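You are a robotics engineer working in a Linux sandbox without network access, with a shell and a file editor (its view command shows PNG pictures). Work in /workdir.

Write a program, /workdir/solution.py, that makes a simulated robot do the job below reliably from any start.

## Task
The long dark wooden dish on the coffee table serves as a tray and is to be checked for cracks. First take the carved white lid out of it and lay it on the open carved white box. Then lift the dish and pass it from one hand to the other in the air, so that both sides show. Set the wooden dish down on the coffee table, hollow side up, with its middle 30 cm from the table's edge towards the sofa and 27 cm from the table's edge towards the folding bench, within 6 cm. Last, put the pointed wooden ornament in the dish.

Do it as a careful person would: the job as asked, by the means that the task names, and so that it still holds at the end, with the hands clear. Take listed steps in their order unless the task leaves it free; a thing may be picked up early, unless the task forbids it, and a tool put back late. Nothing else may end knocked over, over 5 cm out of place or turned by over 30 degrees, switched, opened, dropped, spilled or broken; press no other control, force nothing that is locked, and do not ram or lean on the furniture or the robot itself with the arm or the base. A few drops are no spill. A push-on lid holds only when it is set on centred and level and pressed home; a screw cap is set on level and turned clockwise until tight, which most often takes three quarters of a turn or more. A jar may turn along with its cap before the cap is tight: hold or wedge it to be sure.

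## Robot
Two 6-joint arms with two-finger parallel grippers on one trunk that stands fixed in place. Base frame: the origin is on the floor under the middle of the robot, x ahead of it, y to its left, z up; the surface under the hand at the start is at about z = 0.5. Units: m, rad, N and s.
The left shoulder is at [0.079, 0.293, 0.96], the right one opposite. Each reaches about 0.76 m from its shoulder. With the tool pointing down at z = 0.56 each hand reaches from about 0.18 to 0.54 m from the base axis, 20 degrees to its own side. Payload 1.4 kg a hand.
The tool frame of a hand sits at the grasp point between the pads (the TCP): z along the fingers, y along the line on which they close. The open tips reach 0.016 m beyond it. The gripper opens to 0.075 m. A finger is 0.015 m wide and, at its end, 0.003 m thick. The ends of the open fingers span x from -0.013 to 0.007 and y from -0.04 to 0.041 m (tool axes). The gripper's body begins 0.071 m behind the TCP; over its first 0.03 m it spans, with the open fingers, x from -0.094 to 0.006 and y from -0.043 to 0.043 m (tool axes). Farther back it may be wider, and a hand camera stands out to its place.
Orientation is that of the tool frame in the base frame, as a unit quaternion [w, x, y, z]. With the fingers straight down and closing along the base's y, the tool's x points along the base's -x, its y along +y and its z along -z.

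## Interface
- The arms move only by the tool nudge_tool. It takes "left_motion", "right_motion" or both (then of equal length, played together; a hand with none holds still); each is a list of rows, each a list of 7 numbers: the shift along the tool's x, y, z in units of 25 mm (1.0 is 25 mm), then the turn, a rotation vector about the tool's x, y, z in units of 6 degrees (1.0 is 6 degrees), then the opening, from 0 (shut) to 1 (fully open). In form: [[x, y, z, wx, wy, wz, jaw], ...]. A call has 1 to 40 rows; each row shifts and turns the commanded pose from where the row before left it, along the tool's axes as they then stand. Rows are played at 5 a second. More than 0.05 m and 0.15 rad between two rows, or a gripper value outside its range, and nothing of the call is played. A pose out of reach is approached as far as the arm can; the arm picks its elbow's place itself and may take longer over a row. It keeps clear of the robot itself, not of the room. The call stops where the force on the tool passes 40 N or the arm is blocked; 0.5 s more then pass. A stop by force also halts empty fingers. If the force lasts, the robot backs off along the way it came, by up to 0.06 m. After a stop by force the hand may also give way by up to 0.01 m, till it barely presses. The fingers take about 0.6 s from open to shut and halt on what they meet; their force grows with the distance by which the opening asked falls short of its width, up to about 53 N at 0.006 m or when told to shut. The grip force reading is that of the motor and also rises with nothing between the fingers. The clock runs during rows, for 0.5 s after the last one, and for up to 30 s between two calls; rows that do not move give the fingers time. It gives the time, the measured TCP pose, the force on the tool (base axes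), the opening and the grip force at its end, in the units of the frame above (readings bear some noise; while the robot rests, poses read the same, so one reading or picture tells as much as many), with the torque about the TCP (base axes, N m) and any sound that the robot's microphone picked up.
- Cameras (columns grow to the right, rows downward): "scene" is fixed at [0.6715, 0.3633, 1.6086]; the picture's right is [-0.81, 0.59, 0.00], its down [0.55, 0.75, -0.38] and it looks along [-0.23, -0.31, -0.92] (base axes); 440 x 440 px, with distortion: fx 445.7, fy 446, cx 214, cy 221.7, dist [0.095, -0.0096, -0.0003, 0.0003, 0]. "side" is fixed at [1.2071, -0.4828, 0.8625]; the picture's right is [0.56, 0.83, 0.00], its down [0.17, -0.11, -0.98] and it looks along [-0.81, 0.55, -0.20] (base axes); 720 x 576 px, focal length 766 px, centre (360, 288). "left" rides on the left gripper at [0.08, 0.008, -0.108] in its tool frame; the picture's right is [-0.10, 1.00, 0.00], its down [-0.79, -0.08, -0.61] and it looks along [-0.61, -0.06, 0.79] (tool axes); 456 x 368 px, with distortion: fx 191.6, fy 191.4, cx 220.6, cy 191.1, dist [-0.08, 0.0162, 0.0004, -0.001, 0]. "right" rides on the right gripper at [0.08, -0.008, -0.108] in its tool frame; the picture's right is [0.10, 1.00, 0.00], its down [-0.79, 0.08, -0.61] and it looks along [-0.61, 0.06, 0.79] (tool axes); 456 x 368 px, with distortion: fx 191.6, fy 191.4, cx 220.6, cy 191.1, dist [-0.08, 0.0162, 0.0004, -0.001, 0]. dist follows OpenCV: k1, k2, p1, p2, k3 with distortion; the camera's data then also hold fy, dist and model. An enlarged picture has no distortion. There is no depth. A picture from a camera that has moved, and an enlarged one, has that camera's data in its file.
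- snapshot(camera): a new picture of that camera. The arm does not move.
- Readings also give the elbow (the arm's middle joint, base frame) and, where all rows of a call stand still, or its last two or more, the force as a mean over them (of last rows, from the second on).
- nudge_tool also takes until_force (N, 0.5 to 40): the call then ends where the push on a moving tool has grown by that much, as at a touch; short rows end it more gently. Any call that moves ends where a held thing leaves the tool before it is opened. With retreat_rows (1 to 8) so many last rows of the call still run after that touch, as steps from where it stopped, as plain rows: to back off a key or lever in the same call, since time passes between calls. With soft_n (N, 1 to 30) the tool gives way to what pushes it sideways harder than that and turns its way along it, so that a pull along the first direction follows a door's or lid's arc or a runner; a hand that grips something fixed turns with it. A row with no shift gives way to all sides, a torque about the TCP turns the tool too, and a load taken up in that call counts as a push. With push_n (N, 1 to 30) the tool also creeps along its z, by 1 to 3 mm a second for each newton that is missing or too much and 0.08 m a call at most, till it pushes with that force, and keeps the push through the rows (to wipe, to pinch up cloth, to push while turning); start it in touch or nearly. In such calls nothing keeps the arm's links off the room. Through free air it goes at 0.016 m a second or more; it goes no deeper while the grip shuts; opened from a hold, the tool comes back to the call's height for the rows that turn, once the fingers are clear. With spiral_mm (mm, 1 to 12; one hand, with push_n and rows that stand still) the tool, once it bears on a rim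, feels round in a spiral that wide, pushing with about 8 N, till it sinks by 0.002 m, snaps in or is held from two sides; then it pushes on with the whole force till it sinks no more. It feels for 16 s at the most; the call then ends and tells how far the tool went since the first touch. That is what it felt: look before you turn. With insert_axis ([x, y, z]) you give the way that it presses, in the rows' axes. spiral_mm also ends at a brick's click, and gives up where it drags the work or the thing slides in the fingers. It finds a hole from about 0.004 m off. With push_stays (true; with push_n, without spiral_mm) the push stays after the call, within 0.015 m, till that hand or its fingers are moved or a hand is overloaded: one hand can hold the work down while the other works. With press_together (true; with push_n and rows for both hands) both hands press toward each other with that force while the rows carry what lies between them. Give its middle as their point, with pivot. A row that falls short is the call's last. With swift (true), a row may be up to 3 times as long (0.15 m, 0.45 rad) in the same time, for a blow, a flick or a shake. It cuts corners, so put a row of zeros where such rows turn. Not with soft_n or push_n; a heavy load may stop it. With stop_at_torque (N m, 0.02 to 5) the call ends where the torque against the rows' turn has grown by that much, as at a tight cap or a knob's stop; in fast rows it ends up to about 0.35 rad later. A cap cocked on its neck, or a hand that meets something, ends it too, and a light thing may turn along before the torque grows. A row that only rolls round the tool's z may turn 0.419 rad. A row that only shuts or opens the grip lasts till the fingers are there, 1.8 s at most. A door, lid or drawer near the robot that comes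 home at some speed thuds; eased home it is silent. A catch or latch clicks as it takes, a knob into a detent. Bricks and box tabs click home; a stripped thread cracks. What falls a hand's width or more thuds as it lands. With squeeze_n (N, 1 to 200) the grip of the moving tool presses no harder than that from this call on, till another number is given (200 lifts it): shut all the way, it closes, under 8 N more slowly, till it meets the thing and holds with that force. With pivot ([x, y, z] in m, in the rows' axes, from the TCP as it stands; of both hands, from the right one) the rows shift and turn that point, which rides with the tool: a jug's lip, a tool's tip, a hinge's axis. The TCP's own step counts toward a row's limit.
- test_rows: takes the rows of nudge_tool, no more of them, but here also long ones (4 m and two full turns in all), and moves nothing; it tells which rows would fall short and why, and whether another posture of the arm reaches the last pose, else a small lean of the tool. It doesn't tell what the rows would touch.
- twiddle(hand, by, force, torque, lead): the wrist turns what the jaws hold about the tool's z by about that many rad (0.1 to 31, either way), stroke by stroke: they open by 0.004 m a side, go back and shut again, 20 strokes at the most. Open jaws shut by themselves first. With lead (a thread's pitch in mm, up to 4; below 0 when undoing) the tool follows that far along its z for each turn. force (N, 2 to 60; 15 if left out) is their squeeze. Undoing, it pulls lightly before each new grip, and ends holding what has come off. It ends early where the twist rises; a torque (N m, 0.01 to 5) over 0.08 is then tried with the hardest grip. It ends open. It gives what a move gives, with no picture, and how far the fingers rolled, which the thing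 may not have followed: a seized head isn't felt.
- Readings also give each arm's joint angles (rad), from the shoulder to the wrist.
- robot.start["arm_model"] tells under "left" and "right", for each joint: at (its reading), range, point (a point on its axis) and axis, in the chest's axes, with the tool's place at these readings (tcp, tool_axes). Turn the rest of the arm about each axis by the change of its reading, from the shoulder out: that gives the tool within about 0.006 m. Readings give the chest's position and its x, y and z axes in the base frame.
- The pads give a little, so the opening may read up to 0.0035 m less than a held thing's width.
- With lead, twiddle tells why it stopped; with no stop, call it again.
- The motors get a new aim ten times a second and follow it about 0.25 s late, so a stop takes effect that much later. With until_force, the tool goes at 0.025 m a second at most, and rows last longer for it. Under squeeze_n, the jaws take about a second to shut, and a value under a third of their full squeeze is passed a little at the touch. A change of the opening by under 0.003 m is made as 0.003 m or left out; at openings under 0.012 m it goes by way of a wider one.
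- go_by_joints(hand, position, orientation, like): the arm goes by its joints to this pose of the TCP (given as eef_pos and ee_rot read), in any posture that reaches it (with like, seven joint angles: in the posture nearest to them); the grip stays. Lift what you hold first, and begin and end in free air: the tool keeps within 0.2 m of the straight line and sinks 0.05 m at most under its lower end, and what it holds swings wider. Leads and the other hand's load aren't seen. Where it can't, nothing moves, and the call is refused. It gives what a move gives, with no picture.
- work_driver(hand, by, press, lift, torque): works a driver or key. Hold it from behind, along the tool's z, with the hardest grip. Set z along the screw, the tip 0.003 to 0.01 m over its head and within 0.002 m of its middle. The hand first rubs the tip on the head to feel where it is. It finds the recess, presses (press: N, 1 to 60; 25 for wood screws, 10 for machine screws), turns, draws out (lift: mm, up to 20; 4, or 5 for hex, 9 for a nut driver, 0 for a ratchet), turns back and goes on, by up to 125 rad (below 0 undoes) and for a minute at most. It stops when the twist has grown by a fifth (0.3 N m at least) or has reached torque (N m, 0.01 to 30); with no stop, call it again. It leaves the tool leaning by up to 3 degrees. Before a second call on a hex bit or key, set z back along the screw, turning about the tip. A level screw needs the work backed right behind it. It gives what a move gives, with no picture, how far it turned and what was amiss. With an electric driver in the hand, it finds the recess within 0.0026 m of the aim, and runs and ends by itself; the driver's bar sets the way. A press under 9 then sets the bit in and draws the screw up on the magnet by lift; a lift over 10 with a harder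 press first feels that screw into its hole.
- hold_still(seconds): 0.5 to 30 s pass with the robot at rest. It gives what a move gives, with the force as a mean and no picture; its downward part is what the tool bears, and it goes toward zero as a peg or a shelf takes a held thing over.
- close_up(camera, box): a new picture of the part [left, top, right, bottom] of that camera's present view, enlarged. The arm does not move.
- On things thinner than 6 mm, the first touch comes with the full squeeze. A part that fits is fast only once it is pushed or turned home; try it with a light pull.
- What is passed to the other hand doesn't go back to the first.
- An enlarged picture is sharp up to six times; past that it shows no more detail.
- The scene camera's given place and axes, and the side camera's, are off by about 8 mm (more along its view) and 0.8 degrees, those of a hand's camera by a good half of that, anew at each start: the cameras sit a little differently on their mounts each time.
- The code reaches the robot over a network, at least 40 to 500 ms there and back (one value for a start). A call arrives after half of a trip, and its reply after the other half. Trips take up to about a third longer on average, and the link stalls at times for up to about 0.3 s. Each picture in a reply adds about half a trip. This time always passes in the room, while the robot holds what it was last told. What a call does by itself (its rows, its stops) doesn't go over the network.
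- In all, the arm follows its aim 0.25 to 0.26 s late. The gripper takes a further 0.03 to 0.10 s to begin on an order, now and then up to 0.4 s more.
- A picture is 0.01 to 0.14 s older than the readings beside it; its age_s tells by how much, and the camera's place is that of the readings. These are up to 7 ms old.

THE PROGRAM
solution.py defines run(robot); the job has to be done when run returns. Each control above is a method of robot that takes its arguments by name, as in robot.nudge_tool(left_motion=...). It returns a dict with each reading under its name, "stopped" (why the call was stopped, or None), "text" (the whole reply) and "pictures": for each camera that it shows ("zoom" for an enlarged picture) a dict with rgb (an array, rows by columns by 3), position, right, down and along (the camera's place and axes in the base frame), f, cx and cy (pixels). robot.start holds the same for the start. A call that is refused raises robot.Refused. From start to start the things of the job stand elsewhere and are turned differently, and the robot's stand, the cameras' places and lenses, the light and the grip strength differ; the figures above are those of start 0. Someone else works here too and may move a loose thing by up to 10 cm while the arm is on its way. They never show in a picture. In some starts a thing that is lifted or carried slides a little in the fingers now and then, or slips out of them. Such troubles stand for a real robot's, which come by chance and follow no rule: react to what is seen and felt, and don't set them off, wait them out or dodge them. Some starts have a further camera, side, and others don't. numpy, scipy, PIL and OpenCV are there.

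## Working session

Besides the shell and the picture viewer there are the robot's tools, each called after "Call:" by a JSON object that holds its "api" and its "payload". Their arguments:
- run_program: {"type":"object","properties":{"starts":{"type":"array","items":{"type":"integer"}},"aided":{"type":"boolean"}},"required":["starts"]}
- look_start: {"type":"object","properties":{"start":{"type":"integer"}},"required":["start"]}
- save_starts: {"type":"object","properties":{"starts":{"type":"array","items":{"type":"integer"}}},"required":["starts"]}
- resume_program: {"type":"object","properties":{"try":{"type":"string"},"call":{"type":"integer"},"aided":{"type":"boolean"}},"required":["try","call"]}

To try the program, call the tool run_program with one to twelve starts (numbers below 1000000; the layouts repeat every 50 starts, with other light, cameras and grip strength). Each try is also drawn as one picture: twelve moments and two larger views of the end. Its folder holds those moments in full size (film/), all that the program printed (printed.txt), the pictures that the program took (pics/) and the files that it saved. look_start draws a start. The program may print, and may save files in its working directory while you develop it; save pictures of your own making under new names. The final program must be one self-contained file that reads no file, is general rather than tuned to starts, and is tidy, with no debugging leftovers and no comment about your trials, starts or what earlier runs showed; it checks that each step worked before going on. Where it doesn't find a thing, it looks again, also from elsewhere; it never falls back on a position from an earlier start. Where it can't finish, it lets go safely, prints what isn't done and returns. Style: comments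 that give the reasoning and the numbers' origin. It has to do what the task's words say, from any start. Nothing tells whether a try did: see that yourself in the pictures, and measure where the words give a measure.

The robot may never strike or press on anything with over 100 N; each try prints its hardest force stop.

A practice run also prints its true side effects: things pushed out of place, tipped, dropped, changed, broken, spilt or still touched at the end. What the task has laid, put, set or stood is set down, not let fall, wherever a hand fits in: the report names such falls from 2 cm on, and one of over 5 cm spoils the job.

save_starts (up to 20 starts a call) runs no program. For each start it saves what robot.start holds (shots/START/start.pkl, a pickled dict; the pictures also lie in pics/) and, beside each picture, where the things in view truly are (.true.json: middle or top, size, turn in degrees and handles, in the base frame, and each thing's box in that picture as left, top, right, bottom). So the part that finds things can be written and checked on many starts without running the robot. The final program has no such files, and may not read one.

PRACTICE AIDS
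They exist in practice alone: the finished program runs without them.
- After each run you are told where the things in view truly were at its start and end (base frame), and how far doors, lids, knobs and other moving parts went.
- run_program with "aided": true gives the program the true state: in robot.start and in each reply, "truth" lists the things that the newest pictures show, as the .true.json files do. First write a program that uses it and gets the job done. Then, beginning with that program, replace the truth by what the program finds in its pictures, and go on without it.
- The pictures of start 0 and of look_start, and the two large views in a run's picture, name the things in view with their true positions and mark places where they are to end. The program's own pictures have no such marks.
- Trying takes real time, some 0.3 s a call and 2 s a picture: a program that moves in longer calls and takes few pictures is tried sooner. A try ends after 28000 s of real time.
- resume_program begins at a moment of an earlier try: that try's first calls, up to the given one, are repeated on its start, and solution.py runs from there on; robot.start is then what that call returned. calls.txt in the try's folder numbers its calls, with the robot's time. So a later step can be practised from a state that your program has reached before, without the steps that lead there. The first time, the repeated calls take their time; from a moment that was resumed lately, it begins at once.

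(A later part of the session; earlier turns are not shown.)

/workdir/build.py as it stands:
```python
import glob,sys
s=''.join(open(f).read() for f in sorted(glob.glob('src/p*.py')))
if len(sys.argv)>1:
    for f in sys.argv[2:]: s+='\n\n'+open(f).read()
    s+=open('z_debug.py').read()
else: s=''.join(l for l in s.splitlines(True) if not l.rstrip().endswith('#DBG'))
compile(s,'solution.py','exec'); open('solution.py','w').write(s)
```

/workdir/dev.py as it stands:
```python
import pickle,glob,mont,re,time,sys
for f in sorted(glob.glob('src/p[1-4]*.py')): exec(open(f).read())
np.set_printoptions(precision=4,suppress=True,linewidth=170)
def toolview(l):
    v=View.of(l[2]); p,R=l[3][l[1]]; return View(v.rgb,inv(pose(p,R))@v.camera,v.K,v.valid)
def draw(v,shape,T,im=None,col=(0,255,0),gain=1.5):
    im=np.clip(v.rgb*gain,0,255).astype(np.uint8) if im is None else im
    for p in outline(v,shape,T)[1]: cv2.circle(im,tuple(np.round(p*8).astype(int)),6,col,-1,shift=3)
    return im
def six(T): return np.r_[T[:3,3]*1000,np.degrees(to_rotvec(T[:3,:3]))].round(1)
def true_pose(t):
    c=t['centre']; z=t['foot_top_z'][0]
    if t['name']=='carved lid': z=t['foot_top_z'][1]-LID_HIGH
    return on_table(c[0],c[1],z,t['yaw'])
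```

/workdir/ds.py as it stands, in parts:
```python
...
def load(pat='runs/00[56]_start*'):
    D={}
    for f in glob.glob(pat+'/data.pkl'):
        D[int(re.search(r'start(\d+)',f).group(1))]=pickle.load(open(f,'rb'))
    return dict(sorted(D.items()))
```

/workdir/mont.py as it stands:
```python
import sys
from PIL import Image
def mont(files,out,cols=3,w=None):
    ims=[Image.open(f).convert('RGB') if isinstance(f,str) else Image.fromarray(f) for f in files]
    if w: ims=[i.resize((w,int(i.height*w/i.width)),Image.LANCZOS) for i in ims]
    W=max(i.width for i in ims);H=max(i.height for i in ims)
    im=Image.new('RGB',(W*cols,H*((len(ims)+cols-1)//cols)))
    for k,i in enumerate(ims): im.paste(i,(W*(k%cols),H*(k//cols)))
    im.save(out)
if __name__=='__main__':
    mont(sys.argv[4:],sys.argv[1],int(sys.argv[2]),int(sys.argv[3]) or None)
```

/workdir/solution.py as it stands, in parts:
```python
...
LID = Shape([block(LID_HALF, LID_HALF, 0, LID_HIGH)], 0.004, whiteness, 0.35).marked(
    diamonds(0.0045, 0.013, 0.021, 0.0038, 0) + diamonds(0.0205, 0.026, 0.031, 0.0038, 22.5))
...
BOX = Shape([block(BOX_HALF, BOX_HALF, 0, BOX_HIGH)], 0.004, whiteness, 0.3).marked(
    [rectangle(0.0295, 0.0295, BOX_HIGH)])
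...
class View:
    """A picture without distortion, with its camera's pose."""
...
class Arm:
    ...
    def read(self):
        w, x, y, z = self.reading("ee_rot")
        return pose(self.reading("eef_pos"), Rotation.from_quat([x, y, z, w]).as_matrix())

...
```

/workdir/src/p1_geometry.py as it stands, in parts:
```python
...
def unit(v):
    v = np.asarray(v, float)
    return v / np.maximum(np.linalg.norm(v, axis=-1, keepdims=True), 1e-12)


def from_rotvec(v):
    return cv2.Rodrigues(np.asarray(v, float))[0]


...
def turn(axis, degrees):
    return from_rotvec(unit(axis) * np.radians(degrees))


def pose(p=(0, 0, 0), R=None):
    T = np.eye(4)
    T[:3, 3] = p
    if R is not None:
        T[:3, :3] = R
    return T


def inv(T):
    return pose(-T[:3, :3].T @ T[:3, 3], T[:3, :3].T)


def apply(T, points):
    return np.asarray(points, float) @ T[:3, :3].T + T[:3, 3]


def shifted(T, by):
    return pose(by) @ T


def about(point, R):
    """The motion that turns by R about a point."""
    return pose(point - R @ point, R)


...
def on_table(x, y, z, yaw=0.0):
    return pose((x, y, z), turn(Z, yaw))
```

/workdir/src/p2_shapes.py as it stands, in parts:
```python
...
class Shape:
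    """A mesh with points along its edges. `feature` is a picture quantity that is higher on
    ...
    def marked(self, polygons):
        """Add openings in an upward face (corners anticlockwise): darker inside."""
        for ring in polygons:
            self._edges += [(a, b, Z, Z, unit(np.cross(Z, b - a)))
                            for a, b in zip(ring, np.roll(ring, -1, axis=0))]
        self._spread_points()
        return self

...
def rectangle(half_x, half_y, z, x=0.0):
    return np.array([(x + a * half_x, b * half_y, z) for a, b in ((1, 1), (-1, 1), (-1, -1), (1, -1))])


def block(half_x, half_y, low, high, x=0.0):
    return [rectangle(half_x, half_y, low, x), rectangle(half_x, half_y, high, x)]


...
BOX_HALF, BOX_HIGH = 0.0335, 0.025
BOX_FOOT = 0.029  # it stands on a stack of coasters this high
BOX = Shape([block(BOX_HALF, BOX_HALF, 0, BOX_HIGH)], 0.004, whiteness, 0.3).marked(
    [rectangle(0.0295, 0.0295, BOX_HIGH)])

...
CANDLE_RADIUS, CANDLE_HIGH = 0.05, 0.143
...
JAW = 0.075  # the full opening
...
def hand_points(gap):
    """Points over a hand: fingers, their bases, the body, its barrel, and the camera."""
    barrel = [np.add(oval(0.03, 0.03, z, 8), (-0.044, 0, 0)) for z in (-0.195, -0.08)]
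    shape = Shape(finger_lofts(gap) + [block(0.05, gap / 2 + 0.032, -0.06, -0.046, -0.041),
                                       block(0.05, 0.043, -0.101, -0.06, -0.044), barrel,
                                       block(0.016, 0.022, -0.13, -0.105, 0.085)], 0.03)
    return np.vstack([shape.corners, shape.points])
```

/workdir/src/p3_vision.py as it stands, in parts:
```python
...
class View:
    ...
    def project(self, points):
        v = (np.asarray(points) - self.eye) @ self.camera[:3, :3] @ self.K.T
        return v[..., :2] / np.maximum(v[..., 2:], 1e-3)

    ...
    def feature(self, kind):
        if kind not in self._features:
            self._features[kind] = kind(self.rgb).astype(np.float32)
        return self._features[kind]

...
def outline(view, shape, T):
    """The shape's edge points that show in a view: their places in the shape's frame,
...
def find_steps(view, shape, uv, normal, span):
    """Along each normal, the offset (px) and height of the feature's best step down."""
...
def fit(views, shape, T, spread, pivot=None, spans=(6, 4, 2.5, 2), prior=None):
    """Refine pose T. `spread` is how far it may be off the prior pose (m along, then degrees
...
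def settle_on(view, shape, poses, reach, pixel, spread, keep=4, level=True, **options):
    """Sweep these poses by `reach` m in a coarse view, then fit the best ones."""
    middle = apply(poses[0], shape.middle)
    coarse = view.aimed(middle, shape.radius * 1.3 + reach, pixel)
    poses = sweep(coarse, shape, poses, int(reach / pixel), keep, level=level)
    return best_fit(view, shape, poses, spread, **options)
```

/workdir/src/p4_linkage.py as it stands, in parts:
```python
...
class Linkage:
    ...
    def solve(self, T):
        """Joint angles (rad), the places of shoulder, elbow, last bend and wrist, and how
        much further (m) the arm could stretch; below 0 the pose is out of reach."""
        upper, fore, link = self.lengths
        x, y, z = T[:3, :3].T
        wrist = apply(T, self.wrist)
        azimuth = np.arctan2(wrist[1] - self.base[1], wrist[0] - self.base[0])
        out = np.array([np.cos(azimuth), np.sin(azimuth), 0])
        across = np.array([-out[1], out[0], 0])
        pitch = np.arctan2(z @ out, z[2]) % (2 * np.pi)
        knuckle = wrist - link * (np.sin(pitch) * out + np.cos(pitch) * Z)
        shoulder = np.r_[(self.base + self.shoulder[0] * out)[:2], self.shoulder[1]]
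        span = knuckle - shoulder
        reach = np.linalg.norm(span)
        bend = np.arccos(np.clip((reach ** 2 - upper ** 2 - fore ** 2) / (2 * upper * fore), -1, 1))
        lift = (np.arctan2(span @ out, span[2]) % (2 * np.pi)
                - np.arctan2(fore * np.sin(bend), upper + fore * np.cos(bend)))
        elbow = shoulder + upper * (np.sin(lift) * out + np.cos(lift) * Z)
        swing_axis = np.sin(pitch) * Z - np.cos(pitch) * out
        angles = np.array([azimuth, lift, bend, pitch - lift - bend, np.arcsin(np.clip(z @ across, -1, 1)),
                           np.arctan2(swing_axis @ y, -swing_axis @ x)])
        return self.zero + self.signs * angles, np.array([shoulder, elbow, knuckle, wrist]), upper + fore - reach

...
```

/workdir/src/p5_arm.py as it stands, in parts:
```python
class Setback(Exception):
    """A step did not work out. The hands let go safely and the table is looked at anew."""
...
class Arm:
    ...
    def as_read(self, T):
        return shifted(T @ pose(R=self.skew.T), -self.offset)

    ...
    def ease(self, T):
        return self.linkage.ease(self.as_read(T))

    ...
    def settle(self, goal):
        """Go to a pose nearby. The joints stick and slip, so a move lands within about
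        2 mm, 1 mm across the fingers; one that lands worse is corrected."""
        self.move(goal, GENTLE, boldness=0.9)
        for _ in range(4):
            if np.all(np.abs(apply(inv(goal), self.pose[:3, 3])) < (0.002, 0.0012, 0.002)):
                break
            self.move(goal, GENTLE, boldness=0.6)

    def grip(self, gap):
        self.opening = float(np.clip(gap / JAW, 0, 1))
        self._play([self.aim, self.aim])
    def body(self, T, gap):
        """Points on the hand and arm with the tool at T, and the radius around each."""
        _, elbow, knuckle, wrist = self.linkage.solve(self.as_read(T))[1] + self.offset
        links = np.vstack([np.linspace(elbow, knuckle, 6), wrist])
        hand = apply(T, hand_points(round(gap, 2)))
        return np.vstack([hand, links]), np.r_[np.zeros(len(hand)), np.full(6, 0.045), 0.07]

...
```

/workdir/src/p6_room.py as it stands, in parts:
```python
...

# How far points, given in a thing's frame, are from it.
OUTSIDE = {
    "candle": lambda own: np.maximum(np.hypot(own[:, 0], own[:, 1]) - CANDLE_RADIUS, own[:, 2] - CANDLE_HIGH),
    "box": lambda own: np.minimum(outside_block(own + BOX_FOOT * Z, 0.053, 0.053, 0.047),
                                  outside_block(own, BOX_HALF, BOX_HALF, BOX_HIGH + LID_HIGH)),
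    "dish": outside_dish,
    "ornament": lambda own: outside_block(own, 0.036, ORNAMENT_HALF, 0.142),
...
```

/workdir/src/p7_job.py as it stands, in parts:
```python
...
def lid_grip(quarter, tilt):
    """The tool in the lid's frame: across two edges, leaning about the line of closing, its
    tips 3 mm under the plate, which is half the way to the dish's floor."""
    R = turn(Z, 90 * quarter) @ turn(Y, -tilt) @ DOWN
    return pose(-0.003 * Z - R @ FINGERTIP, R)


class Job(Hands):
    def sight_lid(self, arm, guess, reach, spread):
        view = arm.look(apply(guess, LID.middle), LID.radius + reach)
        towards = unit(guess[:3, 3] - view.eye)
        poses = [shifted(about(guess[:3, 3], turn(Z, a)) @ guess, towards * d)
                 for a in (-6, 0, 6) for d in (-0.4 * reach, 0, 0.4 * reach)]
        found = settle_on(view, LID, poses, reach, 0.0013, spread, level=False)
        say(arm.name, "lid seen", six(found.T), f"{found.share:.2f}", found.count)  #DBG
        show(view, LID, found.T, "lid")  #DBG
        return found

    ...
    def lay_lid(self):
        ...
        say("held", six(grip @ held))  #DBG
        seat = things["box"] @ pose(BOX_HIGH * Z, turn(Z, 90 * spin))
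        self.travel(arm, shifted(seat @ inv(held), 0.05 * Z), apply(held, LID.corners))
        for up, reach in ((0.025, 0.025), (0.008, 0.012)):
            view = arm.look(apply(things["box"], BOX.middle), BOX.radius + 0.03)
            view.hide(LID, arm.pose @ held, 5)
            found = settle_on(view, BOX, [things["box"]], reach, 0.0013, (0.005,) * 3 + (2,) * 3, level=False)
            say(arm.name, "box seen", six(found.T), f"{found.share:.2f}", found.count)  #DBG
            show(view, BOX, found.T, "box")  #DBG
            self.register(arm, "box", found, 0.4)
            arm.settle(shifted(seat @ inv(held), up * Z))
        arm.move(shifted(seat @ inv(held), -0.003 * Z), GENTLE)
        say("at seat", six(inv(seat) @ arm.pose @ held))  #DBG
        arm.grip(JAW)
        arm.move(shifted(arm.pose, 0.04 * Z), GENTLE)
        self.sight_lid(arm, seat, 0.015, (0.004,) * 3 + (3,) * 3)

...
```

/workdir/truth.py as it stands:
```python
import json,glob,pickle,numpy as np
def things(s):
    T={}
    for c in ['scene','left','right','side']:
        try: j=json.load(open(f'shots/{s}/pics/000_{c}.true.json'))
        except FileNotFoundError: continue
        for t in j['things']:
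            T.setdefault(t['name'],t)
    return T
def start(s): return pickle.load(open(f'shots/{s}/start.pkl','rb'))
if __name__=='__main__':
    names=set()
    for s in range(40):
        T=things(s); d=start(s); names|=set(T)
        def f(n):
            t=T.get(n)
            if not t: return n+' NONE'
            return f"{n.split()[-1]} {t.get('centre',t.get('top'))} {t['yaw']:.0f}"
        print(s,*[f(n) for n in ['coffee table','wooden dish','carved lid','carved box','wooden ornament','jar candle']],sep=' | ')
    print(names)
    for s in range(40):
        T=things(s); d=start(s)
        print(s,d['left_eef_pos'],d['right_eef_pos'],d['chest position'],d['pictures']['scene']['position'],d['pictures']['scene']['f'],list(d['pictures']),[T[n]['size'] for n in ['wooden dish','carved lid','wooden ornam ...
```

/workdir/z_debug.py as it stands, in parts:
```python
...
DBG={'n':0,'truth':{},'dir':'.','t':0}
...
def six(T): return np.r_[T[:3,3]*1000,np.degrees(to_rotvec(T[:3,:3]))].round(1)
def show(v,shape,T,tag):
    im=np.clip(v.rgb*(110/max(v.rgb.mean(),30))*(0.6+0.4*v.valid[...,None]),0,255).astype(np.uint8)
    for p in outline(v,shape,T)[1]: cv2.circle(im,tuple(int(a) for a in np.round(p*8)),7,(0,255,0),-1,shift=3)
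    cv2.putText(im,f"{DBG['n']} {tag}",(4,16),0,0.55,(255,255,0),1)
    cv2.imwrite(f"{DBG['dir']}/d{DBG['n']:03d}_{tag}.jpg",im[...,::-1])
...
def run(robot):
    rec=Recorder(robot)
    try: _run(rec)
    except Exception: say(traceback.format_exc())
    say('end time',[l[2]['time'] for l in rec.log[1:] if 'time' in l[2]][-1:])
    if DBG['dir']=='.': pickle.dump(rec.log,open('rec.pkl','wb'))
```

```bash
cd /workdir; cat runs/012*/dbg.txt; python mont.py v/a.png 4 400 runs/012*/d*.jpg
```

```text
[0] left travel 0.347 0 0
[2] left fingers [ 3.6  5.4 -3.5 -0.1  0.4  0.2] 0.58 113
[2] right travel 0.338 0 0
[4] right fingers [-2.8 -3.1  6.9  0.4  0.9  0.1] 0.87 126
[5] table [481.9 164.4 510.6   0.1   0.1  -0.8] 0.56
[6]   candle [414.7 -35.3 503.1   0.9  -0.3 -14. ] 0.86
[7]   dish [ 546.1 -131.6  503.5   -0.8    0.7   60.5] 0.85
[8]   box [443.8  95.4 531.5  -0.6   0.3  11.6] 0.92
[9]   lid [ 545.9 -131.6  535.1    0.2    0.     0.8] 0.90
[10]   ornament [681.2 152.3 496.9  -0.4   1.8 158. ] 0.76
[10] room candle [415. -35. 500.] -14 | dish [ 546. -132.  500.] 60 | box [444.  95. 529.] 12 | lid [ 546. -132.  533.] 1 | ornament [681. 152. 500.] 158 |
[10] lid plan right 0.1745713847112863 (0, 0, 25)
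[11] right travel 0.045 0 0
[13] right lid seen [ 552.5 -111.5  537.9    3.9   -2.6   -1.4] 0.95 200
[13]    offset [ -1.6 -13.7  -3.5] skew [ 2.5  2.6 -3.6]
[15] right lid seen [ 545.8 -132.2  534.2    0.2   -0.1    0.9] 0.93 200
[15]    offset [ -1.5 -13.   -4.7] skew [ 2.8  2.7 -3.7]
[17] right lid seen [ 546.5 -132.3  533.1   -0.1   -0.1    0.7] 0.93 200
[17]    offset [ -2.1 -12.4  -4.8] skew [ 2.7  2.8 -3.7]
[19] at grasp [-3.3  1.9  0.5 -0.6 -0.5 -0. ]
[20] gap 0.0672 52.8
[22] right lid seen [ 536.5 -133.4  565.4    0.2    2.2    0.8] 0.91 176
[22] held [-3.6  0.6 -0.9  0.4  1.2 -0. ]
[22] right travel 0.056 0.13 0.13
[26] right box seen [450.7 104.7 539.5   0.9   0.   11.1] 0.51 82
[26]    offset [ -9.1 -20.5 -15.2] skew [ 3.3  2.9 -4.6]
[32] right box seen [446.1  94.9 527.6  -0.9   4.1  11.7] 0.57 68
[32]    offset [-16.  -21.4 -14.1] skew [ 2.8 -1.3 -4.4]
[35] STOPPED stopped in row 1 (right hand): the force on the tool passed its limit at 40 N (the readings are from after the stop); the commanded pose is now the measured one
[35] Traceback (most recent call last):
  File "solution.py", line 1059, in run
    try: _run(rec)
         ~~~~^^^^^
  File "solution.py", line 1029, in run
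    job.lay_lid()
    ~~~~~~~~~~~^^
  File "solution.py", line 1015, in lay_lid
    arm.settle(shifted(seat @ inv(held), up * Z))
    ~~~~~~~~~~^^^^^^^^^^^^^^^^^^^^^^^^^^^^^^^^^^^
  File "solution.py", line 745, in settle
    self.move(goal, GENTLE, boldness=0.6)
    ~~~~~~~~~^^^^^^^^^^^^^^^^^^^^^^^^^^^^
  File "solution.py", line 720, in move
    self._play(aims)
    ~~~~~~~~~~^^^^^^
  File "solution.py", line 735, in _play
    raise Setback(f"the {self.name} arm was stopped: {stopped}")
<run_path>.Setback: the right arm was stopped: stopped in row 1 (right hand): the force on the tool passed its limit at 40 N (the readings are from after the stop); the commanded pose is now the measured one

[35] end time [45.3]
```

View /workdir/v/a.png

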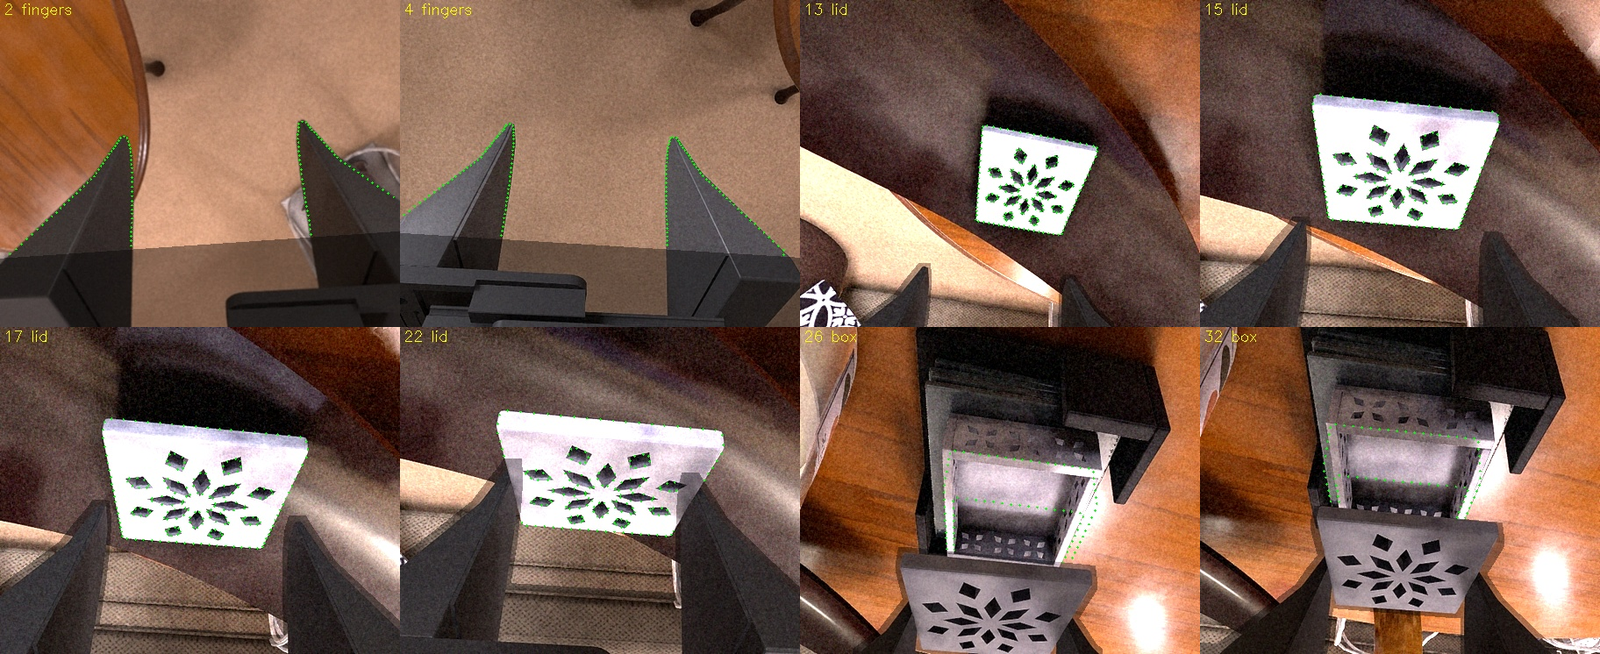

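```bash
cd /workdir; python - <<'EOF'
s=open('z_debug.py').read()
s=s.replace("def show(v,shape,T,tag):\n","VIEWS=[]\ndef show(v,shape,T,tag,guess=None):\n    VIEWS.append((DBG['n'],tag,v.rgb.astype(np.uint8),v.camera,v.K,v.valid,T,guess))\n")
s=s.replace("    if DBG['dir']=='.': pickle","    pickle.dump(VIEWS,open(DBG['dir']+'/views.pkl','wb'))\n    if DBG['dir']=='.': pickle")
open('z_debug.py','w').write(s)
s=open('src/p7_job.py').read()
s=s.replace('show(view, BOX, found.T, "box")','show(view, BOX, found.T, "box", things["box"])').replace('show(view, LID, found.T, "lid")','show(view, LID, found.T, "lid", guess)')
open('src/p7_job.py','w').write(s)
EOF
cat > replay.py <<'EOF'
import sys,pickle,os,glob,shutil
d=glob.glob('runs/'+sys.argv[1]+'*')[0]; log=pickle.load(open(d+'/rec.pkl','rb'))
class End(BaseException): pass
class R:
    start=log[0]; i=0
    class Refused(Exception): pass
    def __getattr__(s,name):
        def call(**k):
            R.i+=1
            if R.i>=len(log) or log[R.i][0]!=name: raise RuntimeError(f'replay ends at {R.i}')
            return log[R.i][2]
        return call
G={}; exec(open('solution.py').read(),G); shutil.rmtree('rp',ignore_errors=True); os.mkdir('rp'); G['DBG']['dir']='rp'; G['run'](R())
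EOF
cat >> dev.py <<'EOF'
def views(pat,tag):
    out=[]
    for f in sorted(glob.glob(pat+'/views.pkl')):
        out+=[(f.split('/')[-2]+f':{n}',View(rgb.astype(np.float32),c,K,va),T,g) for n,t,rgb,c,K,va,T,g in pickle.load(open(f,'rb')) if t==tag]
    return out
def pic(v,shape,T,text=''):
    im=draw(v,shape,T,gain=110/max(v.rgb.mean(),30)); cv2.putText(im,text,(4,16),0,0.55,(255,255,0),1); return im
EOF
python build.py dev; python replay.py 012; python - <<'EOF'
import pickle,numpy as np
log=pickle.load(open('/workdir/runs/012_start0/rec.pkl','rb'))
for i,(n,k,r) in enumerate(log[1:],1):
    if n=='nudge_tool' and i>16: print(i,len(k['right_motion']),(np.array(k['right_motion'])[:,:3].sum(0)*25).round(1),r['right_eef_pos'],r['right_wrist_force'],r['right_finger_gap'])
print(log[35][2]['text'])
EOF
cat > t7.py <<'EOF'
from dev import *
ims=[]
for n,v,T,g in views('rp','box'):
    ims.append(cv2.resize(np.clip(v.rgb*1.8,0,255).astype(np.uint8),None,fx=1.7,fy=1.7,interpolation=cv2.INTER_CUBIC))
mont.mont(ims,'v/a.png',2)
EOF
python t7.py
```

```text
18 2 [ 2.6 -2.6  3.6] [0.5451, -0.1185, 0.5642] [-5.8, -3.4, 4.8] 0.075
19 4 [ 4.5  0.7 12.6] [0.5466, -0.1174, 0.5512] [-7.6, -2.2, 6.7] 0.075
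20 1 [0. 0. 0.] [0.5487, -0.116, 0.5518] [-0.9, 0.7, 1.6] 0.0672
21 9 [-23.7   1.9 -43.2] [0.5378, -0.1216, 0.5836] [4.6, 2.0, -6.0] 0.0672
23 9 [ -55.8    7.1 -116.2] [0.5367, -0.1225, 0.7133] [3.0, 1.7, -3.3] 0.0672
24 10 [ 66.  238.2 -52.3] [0.4432, 0.1078, 0.7515] [-4.2, -5.3, 0.2] 0.0672
25 9 [ 59.1  -8.9 114.7] [0.4478, 0.1063, 0.6235] [-4.7, -3.8, 3.7] 0.0672
27 5 [ 6.2  6.6 15.9] [0.4525, 0.1166, 0.6082] [-6.4, -6.9, 3.2] 0.0672
28 2 [-7.7  1.  -4.7] [0.452, 0.1136, 0.6054] [3.3, 1.9, -2.7] 0.0672
29 2 [ 0.2  3.3 -2.3] [0.4475, 0.1136, 0.6022] [9.3, 9.7, -8.1] 0.0672
30 3 [-10.9   1.5  -2.5] [0.452, 0.1134, 0.6062] [2.0, 3.2, -4.0] 0.0672
31 2 [ 2.4  2.9 -1.8] [0.452, 0.1175, 0.6101] [-0.1, -1.8, -2.5] 0.0672
33 7 [ 14.5 -12.6  28.2] [0.4653, 0.1227, 0.6016] [-8.5, -8.5, 4.7] 0.0672
34 5 [12.6 -5.2  6.8] [0.4542, 0.1122, 0.5835] [-19.1, -19.9, 15.2] 0.0672
35 3 [-7.2  2.7 -3. ] [0.4399, 0.0968, 0.5625] [6.5, 7.1, -5.8] 0.0672
time: 45.3
left_eef_pos: [0.2011, 0.5516, 0.8805]
left_ee_rot: [-0.15, -0.493, 0.852, -0.09]
left_wrist_force: [0.6, 0.4, 0.4]
left_wrist_torque: [0.04, -0.02, -0.01]
left_finger_gap: 0.075
left_grip_force: 0.0
left_joint angles: [-1.058, 0.623, 0.0, 1.524, 1.344, 1.571, -0.01]
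left_elbow: [0.1449, 0.452, 1.1739]
right_eef_pos: [0.4399, 0.0968, 0.5625]
right_ee_rot: [0.185, -0.071, 0.98, 0.022]
right_wrist_force: [6.5, 7.1, -5.8]
right_wrist_torque: [-0.06, 0.08, 0.01]
right_finger_gap: 0.0672
right_grip_force: 53.0
right_joint angles: [0.826, 1.785, 0.0, 0.431, 0.616, 1.791, 0.648]
right_elbow: [0.2481, -0.0959, 0.9039]
right joints allow a turn about the tool's z of: [1.396, -0.175]
chest position: [0.0001, 0.0, 0.9601]
chest axes: [[1.0, 0.0, 0.0], [0.0, 1.0, 0.0], [0.0, 0.0, 1.0]]
stops so far: 1, the hardest at 40 N
stopped in row 1 (right hand): the force on the tool passed its limit at 40 N (the readings are from after the stop); the commanded pose is now the measured one
```

View /workdir/v/a.png

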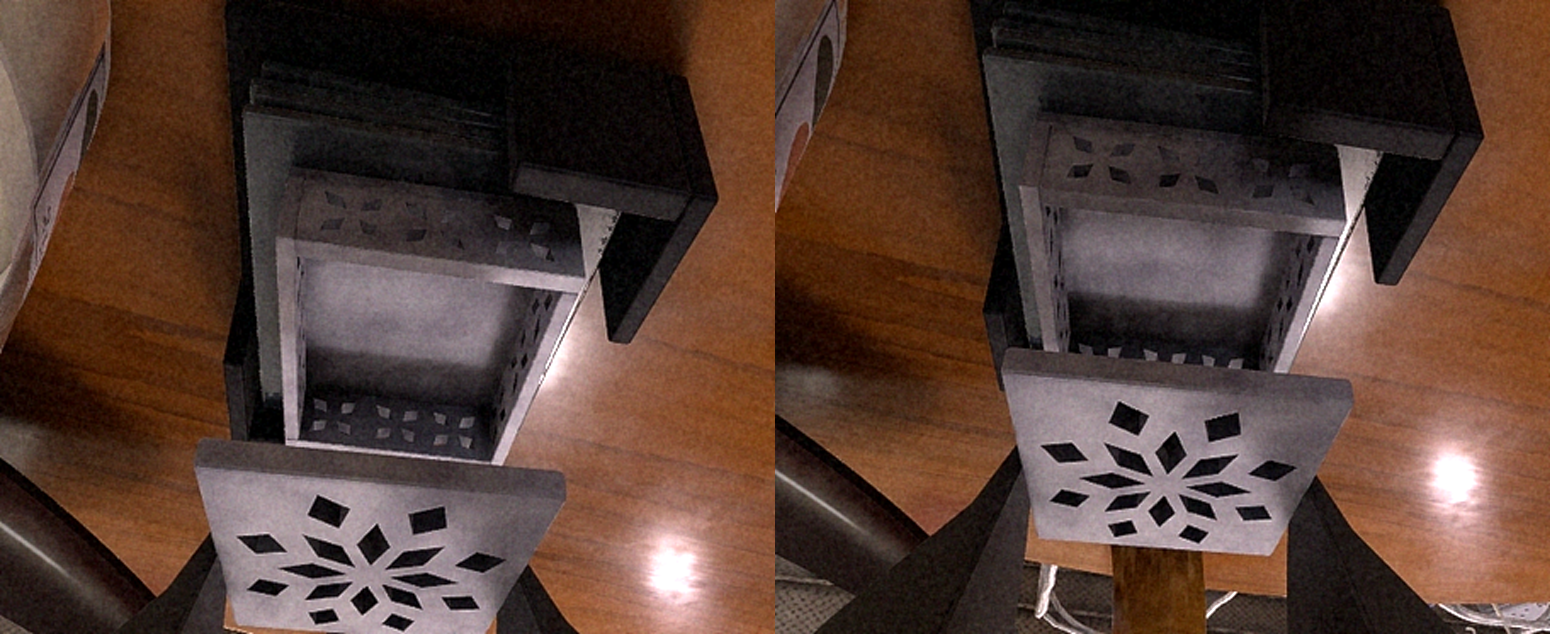

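```bash
cd /workdir
cat > sim.py <<'EOF'
# planning without the robot: Job on a stub with true poses
from dev import *
import truth
for f in sorted(glob.glob('src/p[5-9]*.py')): exec(open(f).read())
def say(*a): print(*a)
def show(*a): pass
class Stub:
    def __init__(s,st): s.start=truth.start(st)
def job_at(st):
    j=Job(Stub(st)); T=truth.things(st); top=T['coffee table']['top']; j.room.table=on_table(top[0]+.021,top[1]-.2,.5)
    j.room.things={'dish':on_table(top[0]+.075,top[1]-.505,.5,60),'lid':on_table(top[0]+.075,top[1]-.505,.533),'box':on_table(top[0]-.025,top[1]-.279,.529,11),'candle':on_table(top[0]-.056,top[1]-.41,.5)}
    if 'wooden ornament' in T: j.room.things['ornament']=true_pose(T['wooden ornament'])
    return j
EOF
cat > t8.py <<'EOF'
from sim import *
for st in (0,7):
    j=job_at(st); a=j.right; th=j.room.things; seat=th['box']@pose(BOX_HIGH*Z)
    for tilt in range(15,56,5):
        g=lid_grip(0,tilt); out=[]
        for T,skip in ((th['lid']@g,('dish','table')),(seat@g,('box',))):
            p,r=a.body(T,JAW); d={n:OUTSIDE[n](apply(inv(th[n]),p))-r for n in OUTSIDE if n not in skip}; n=min(d,key=lambda n:d[n].min())
            out.append(f"spare {a.linkage.solve(T)[2]:.3f} ease {a.ease(T):.2f} {n} {d[n].min():.3f} at {apply(inv(T),p[d[n].argmin()]).round(2)}")
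        print(tilt,*out,sep=' | ')
EOF
python t8.py
```

```text
15 | spare 0.011 ease 0.11 candle 0.023 at [ 0.1   0.02 -0.12] | spare -0.023 ease -0.23 candle 0.013 at [ 0.01 -0.07 -0.06]
20 | spare 0.030 ease 0.30 candle 0.023 at [ 0.1   0.02 -0.11] | spare -0.006 ease -0.06 candle 0.010 at [ 0.01 -0.07 -0.06]
25 | spare 0.048 ease 0.48 candle 0.015 at [-0.04  0.   -0.17] | spare 0.010 ease 0.10 candle 0.008 at [ 0.01 -0.07 -0.06]
30 | spare 0.064 ease 0.56 candle 0.004 at [-0.04  0.   -0.17] | spare 0.025 ease 0.25 candle 0.007 at [ 0.01 -0.07 -0.06]
35 | spare 0.079 ease 0.58 candle -0.005 at [-0.04  0.   -0.17] | spare 0.038 ease 0.38 candle 0.006 at [ 0.01 -0.07 -0.06]
40 | spare 0.091 ease 0.58 candle -0.013 at [-0.04  0.   -0.17] | spare 0.050 ease 0.50 candle 0.006 at [ 0.01 -0.07 -0.06]
45 | spare 0.101 ease 0.57 candle -0.019 at [-0.04  0.   -0.17] | spare 0.059 ease 0.54 candle 0.006 at [ 0.01 -0.07 -0.05]
50 | spare 0.108 ease 0.54 candle -0.023 at [-0.04  0.   -0.17] | spare 0.067 ease 0.53 candle 0.006 at [ 0.01 -0.07 -0.05]
55 | spare 0.112 ease 0.50 candle -0.025 at [-0.04  0.   -0.17] | spare 0.073 ease 0.51 candle 0.006 at [ 0.01 -0.07 -0.05]
15 | spare 0.071 ease 0.61 candle 0.023 at [ 0.1   0.02 -0.12] | spare 0.045 ease 0.45 candle 0.013 at [ 0.01 -0.07 -0.06]
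20 | spare 0.089 ease 0.65 candle 0.023 at [ 0.1   0.02 -0.1 ] | spare 0.061 ease 0.61 candle 0.010 at [ 0.01 -0.07 -0.06]
25 | spare 0.107 ease 0.68 candle 0.015 at [-0.04 -0.   -0.17] | spare 0.077 ease 0.67 candle 0.008 at [ 0.01 -0.07 -0.06]
30 | spare 0.122 ease 0.69 candle 0.004 at [-0.04 -0.   -0.17] | spare 0.090 ease 0.69 candle 0.007 at [ 0.01 -0.07 -0.06]
35 | spare 0.136 ease 0.68 candle -0.005 at [-0.04 -0.   -0.17] | spare 0.103 ease 0.70 candle 0.006 at [ 0.01 -0.07 -0.06]
40 | spare 0.147 ease 0.66 candle -0.013 at [-0.04 -0.   -0.17] | spare 0.113 ease 0.69 candle 0.006 at [ 0.01 -0.07 -0.06]
45 | spare 0.155 ease 0.63 candle -0.019 at [-0.04 -0.   -0.17] | spare 0.122 ease 0.67 candle 0.006 at [ 0.01 -0.07 -0.05]
50 | spare 0.160 ease 0.50 candle -0.023 at [-0.04 -0.   -0.17] | spare 0.128 ease 0.65 candle 0.006 at [ 0.01 -0.07 -0.05]
55 | spare 0.162 ease 0.35 candle -0.025 at [-0.04 -0.   -0.17] | spare 0.132 ease 0.61 candle 0.006 at [ 0.01 -0.07 -0.05]
```

```bash
cd /workdir; python - <<'EOF'
s=open('src/p2_shapes.py').read()
s=s.replace('''BOX = Shape([block(BOX_HALF, BOX_HALF, 0, BOX_HIGH)], 0.004, whiteness, 0.3).marked(
    [rectangle(0.0295, 0.0295, BOX_HIGH)])''','''# Its 4 mm rim catches the light, so it is brighter than the walls on either side.
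BOX = Shape([block(BOX_HALF, BOX_HALF, 0, BOX_HIGH)], 0.004, whiteness, 0.3).marked(
    [rectangle(0.0295, 0.0295, BOX_HIGH), rectangle(BOX_HALF, BOX_HALF, BOX_HIGH)[::-1]])''')
s=s.replace('''        """Add openings in an upward face (corners anticlockwise): darker inside."""''','''        """Add lines on an upward face that are darker on their left: openings, if anticlockwise."""''')
s=s.replace("block(0.016, 0.022, -0.13, -0.105, 0.085)","block(0.012, 0.021, -0.128, -0.105, 0.084)")
open('src/p2_shapes.py','w').write(s)
s=open('src/p6_room.py').read()
s=s.replace('''# How far points, given''','''def outside_candle(own):
    radius = np.interp(own[:, 2], (0.085, 0.105), (CANDLE_RADIUS, 0.041))  # the jar has a neck
    return np.maximum(np.hypot(own[:, 0], own[:, 1]) - radius, own[:, 2] - CANDLE_HIGH)


# How far points, given''')
s=s.replace('''lambda own: np.maximum(np.hypot(own[:, 0], own[:, 1]) - CANDLE_RADIUS, own[:, 2] - CANDLE_HIGH),''','outside_candle,')
open('src/p6_room.py','w').write(s)
s=open('src/p5_arm.py').read()
s=s.replace('''        _, elbow, knuckle, wrist = self.linkage.solve(self.as_read(T))[1] + self.offset
        links = np.vstack([np.linspace(elbow, knuckle, 6), wrist])
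        hand = apply(T, hand_points(round(gap, 2)))
        return np.vstack([hand, links]), np.r_[np.zeros(len(hand)), np.full(6, 0.045), 0.07]''','''        elbow, knuckle, motor = self.linkage.solve(self.as_read(T))[1] + self.offset
        links = np.vstack([np.linspace(elbow, knuckle, 6), motor])
        hand = apply(T, hand_points(round(gap, 3)))
        return np.vstack([hand, links]), np.r_[np.zeros(len(hand)), np.full(6, 0.045), 0.04]''')
s=s.replace('''        for _ in range(4):
            if np.all(np.abs(apply(inv(goal), self.pose[:3, 3])) < (0.002, 0.0012, 0.002)):
                break
''','''        for _ in range(4):
            miss = np.abs(apply(inv(goal), self.pose[:3, 3]))
            if np.all(miss < (0.002, 0.0012, 0.002)):
                break
            if miss.max() > 0.009:
                raise Setback(f"something holds the {self.name} hand back")
''')
open('src/p5_arm.py','w').write(s)
s=open('src/p4_linkage.py').read()
s=s.replace('''        return self.zero + self.signs * angles, np.array([shoulder, elbow, knuckle, wrist]), upper + fore - reach''','''        places = np.array([elbow, knuckle, wrist + 0.045 * swing_axis])
        return self.zero + self.signs * angles, places, upper + fore - reach''')
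s=s.replace("the places of shoulder, elbow, last bend and wrist, and how","the places of elbow, last bend and wrist motor, and how")
open('src/p4_linkage.py','w').write(s)
EOF
python t8.py | head -7
cat > t7.py <<'EOF'
from dev import *
ims=[]
for n,v,T,g in views('rp','box'):
    t0=time.time(); towards=unit(g[:3,3]-v.eye)
    poses=[shifted(about(g[:3,3],turn(Z,a))@g,towards*d) for a in (-4,0,4) for d in np.linspace(-0.018,0.018,5)]
    f=settle_on(v,BOX,poses,0.03,0.0009,(0.005,)*3+(2,)*3,level=False,keep=6)
    print(n,six(f.T),f.share,f.count,time.time()-t0); ims.append(pic(v,BOX,f.T))
mont.mont(ims,'v/a.png',2)
EOF
python t7.py
```

```text
15 | spare 0.011 ease 0.11 candle 0.033 at [ 0.1   0.02 -0.13] | spare -0.023 ease -0.23 candle 0.020 at [ 0.01 -0.07 -0.06]
20 | spare 0.030 ease 0.30 candle 0.033 at [ 0.1   0.02 -0.11] | spare -0.006 ease -0.06 candle 0.017 at [ 0.01 -0.07 -0.06]
25 | spare 0.048 ease 0.48 candle 0.031 at [ 0.1   0.02 -0.1 ] | spare 0.010 ease 0.10 candle 0.015 at [ 0.01 -0.07 -0.06]
30 | spare 0.064 ease 0.56 candle 0.026 at [ 0.1   0.02 -0.11] | spare 0.025 ease 0.25 candle 0.013 at [ 0.01 -0.07 -0.06]
35 | spare 0.079 ease 0.58 candle 0.024 at [ 0.08  0.02 -0.1 ] | spare 0.038 ease 0.38 candle 0.011 at [ 0.01 -0.07 -0.05]
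40 | spare 0.091 ease 0.58 candle 0.024 at [ 0.07  0.02 -0.11] | spare 0.050 ease 0.50 candle 0.008 at [ 0.01 -0.07 -0.05]
45 | spare 0.101 ease 0.57 candle 0.024 at [ 0.07  0.02 -0.1 ] | spare 0.059 ease 0.54 candle 0.006 at [ 0.01 -0.07 -0.05]
rp:26 [429.4  99.2 531.3  -0.    0.1  10.2] 0.5078226945364221 208 0.10901474952697754
rp:32 [412.9  90.4 523.4  -0.7   0.9  11. ] 0.5017911222909426 170 0.09713602066040039
```

View /workdir/v/a.png

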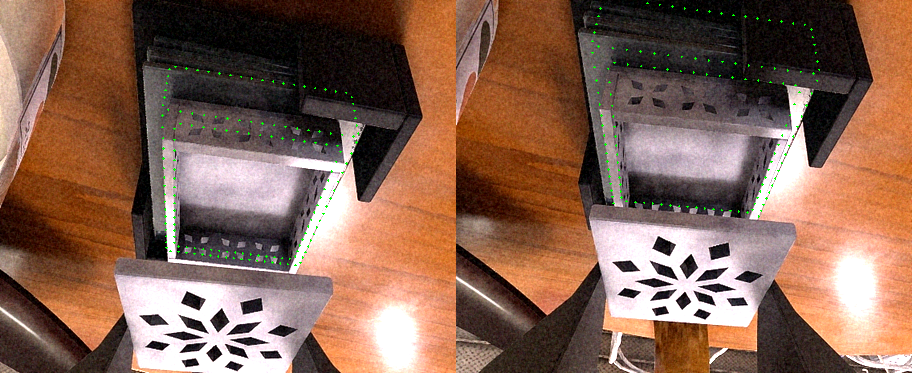

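```bash
cd /workdir; cat > t7.py <<'EOF'
from dev import *
n,v,T,g=views('rp','box')[0]
uv=np.array([(278,237),(586,281),(500,466),(286,446),(293,170)])/1.7-0.2
h=BOX_HALF; P=np.array([(-h,-h,.025),(-h,h,.025),(h,h,.025),(h,-h,.025),(-h,-h,0)])
ok,r,t=cv2.solvePnP(P,uv,v.K,None,flags=cv2.SOLVEPNP_SQPNP); T=v.camera@pose(t.ravel(),from_rotvec(r.ravel()))
print(six(T),six(g),(v.project(apply(T,P))-uv).round(1))
f=fit([v],BOX,T,(0.005,)*3+(2,)*3,spans=(3,2,2)); print(six(f.T),f.share)
own,uv,nn=outline(v,BOX,f.T); o,hh=find_steps(v,BOX,uv,nn,2)
F=v.feature(whiteness); im=np.clip((F-F.min())/(F.max()-F.min())*255,0,255).astype(np.uint8); im=cv2.resize(np.dstack([im]*3),None,fx=2.5,fy=2.5)
for p,a,b,d in zip(uv,o,hh,nn):
    q=(p+.5)*2.5; cv2.line(im,tuple(q.astype(int)),tuple((q+d*min(b,1)*25).astype(int)),(0,255,0),1); cv2.circle(im,tuple(q.astype(int)),1,(255,0,0),-1)
mont.mont([im[100:800,200:1050]],'v/a.png',1)
EOF
python t7.py
```

```text
[441.  102.  528.5  -0.    1.1  10.7] [443.8  95.4 529.    0.    0.   11.6] [[ 1.   1.8]
 [-0.4 -1. ]
 [-0.6  1. ]
 [ 0.8 -0.3]
 [-0.8 -1.7]]
[439.9 101.2 530.9   0.2  -0.1  10.6] 0.7379483207271503
```

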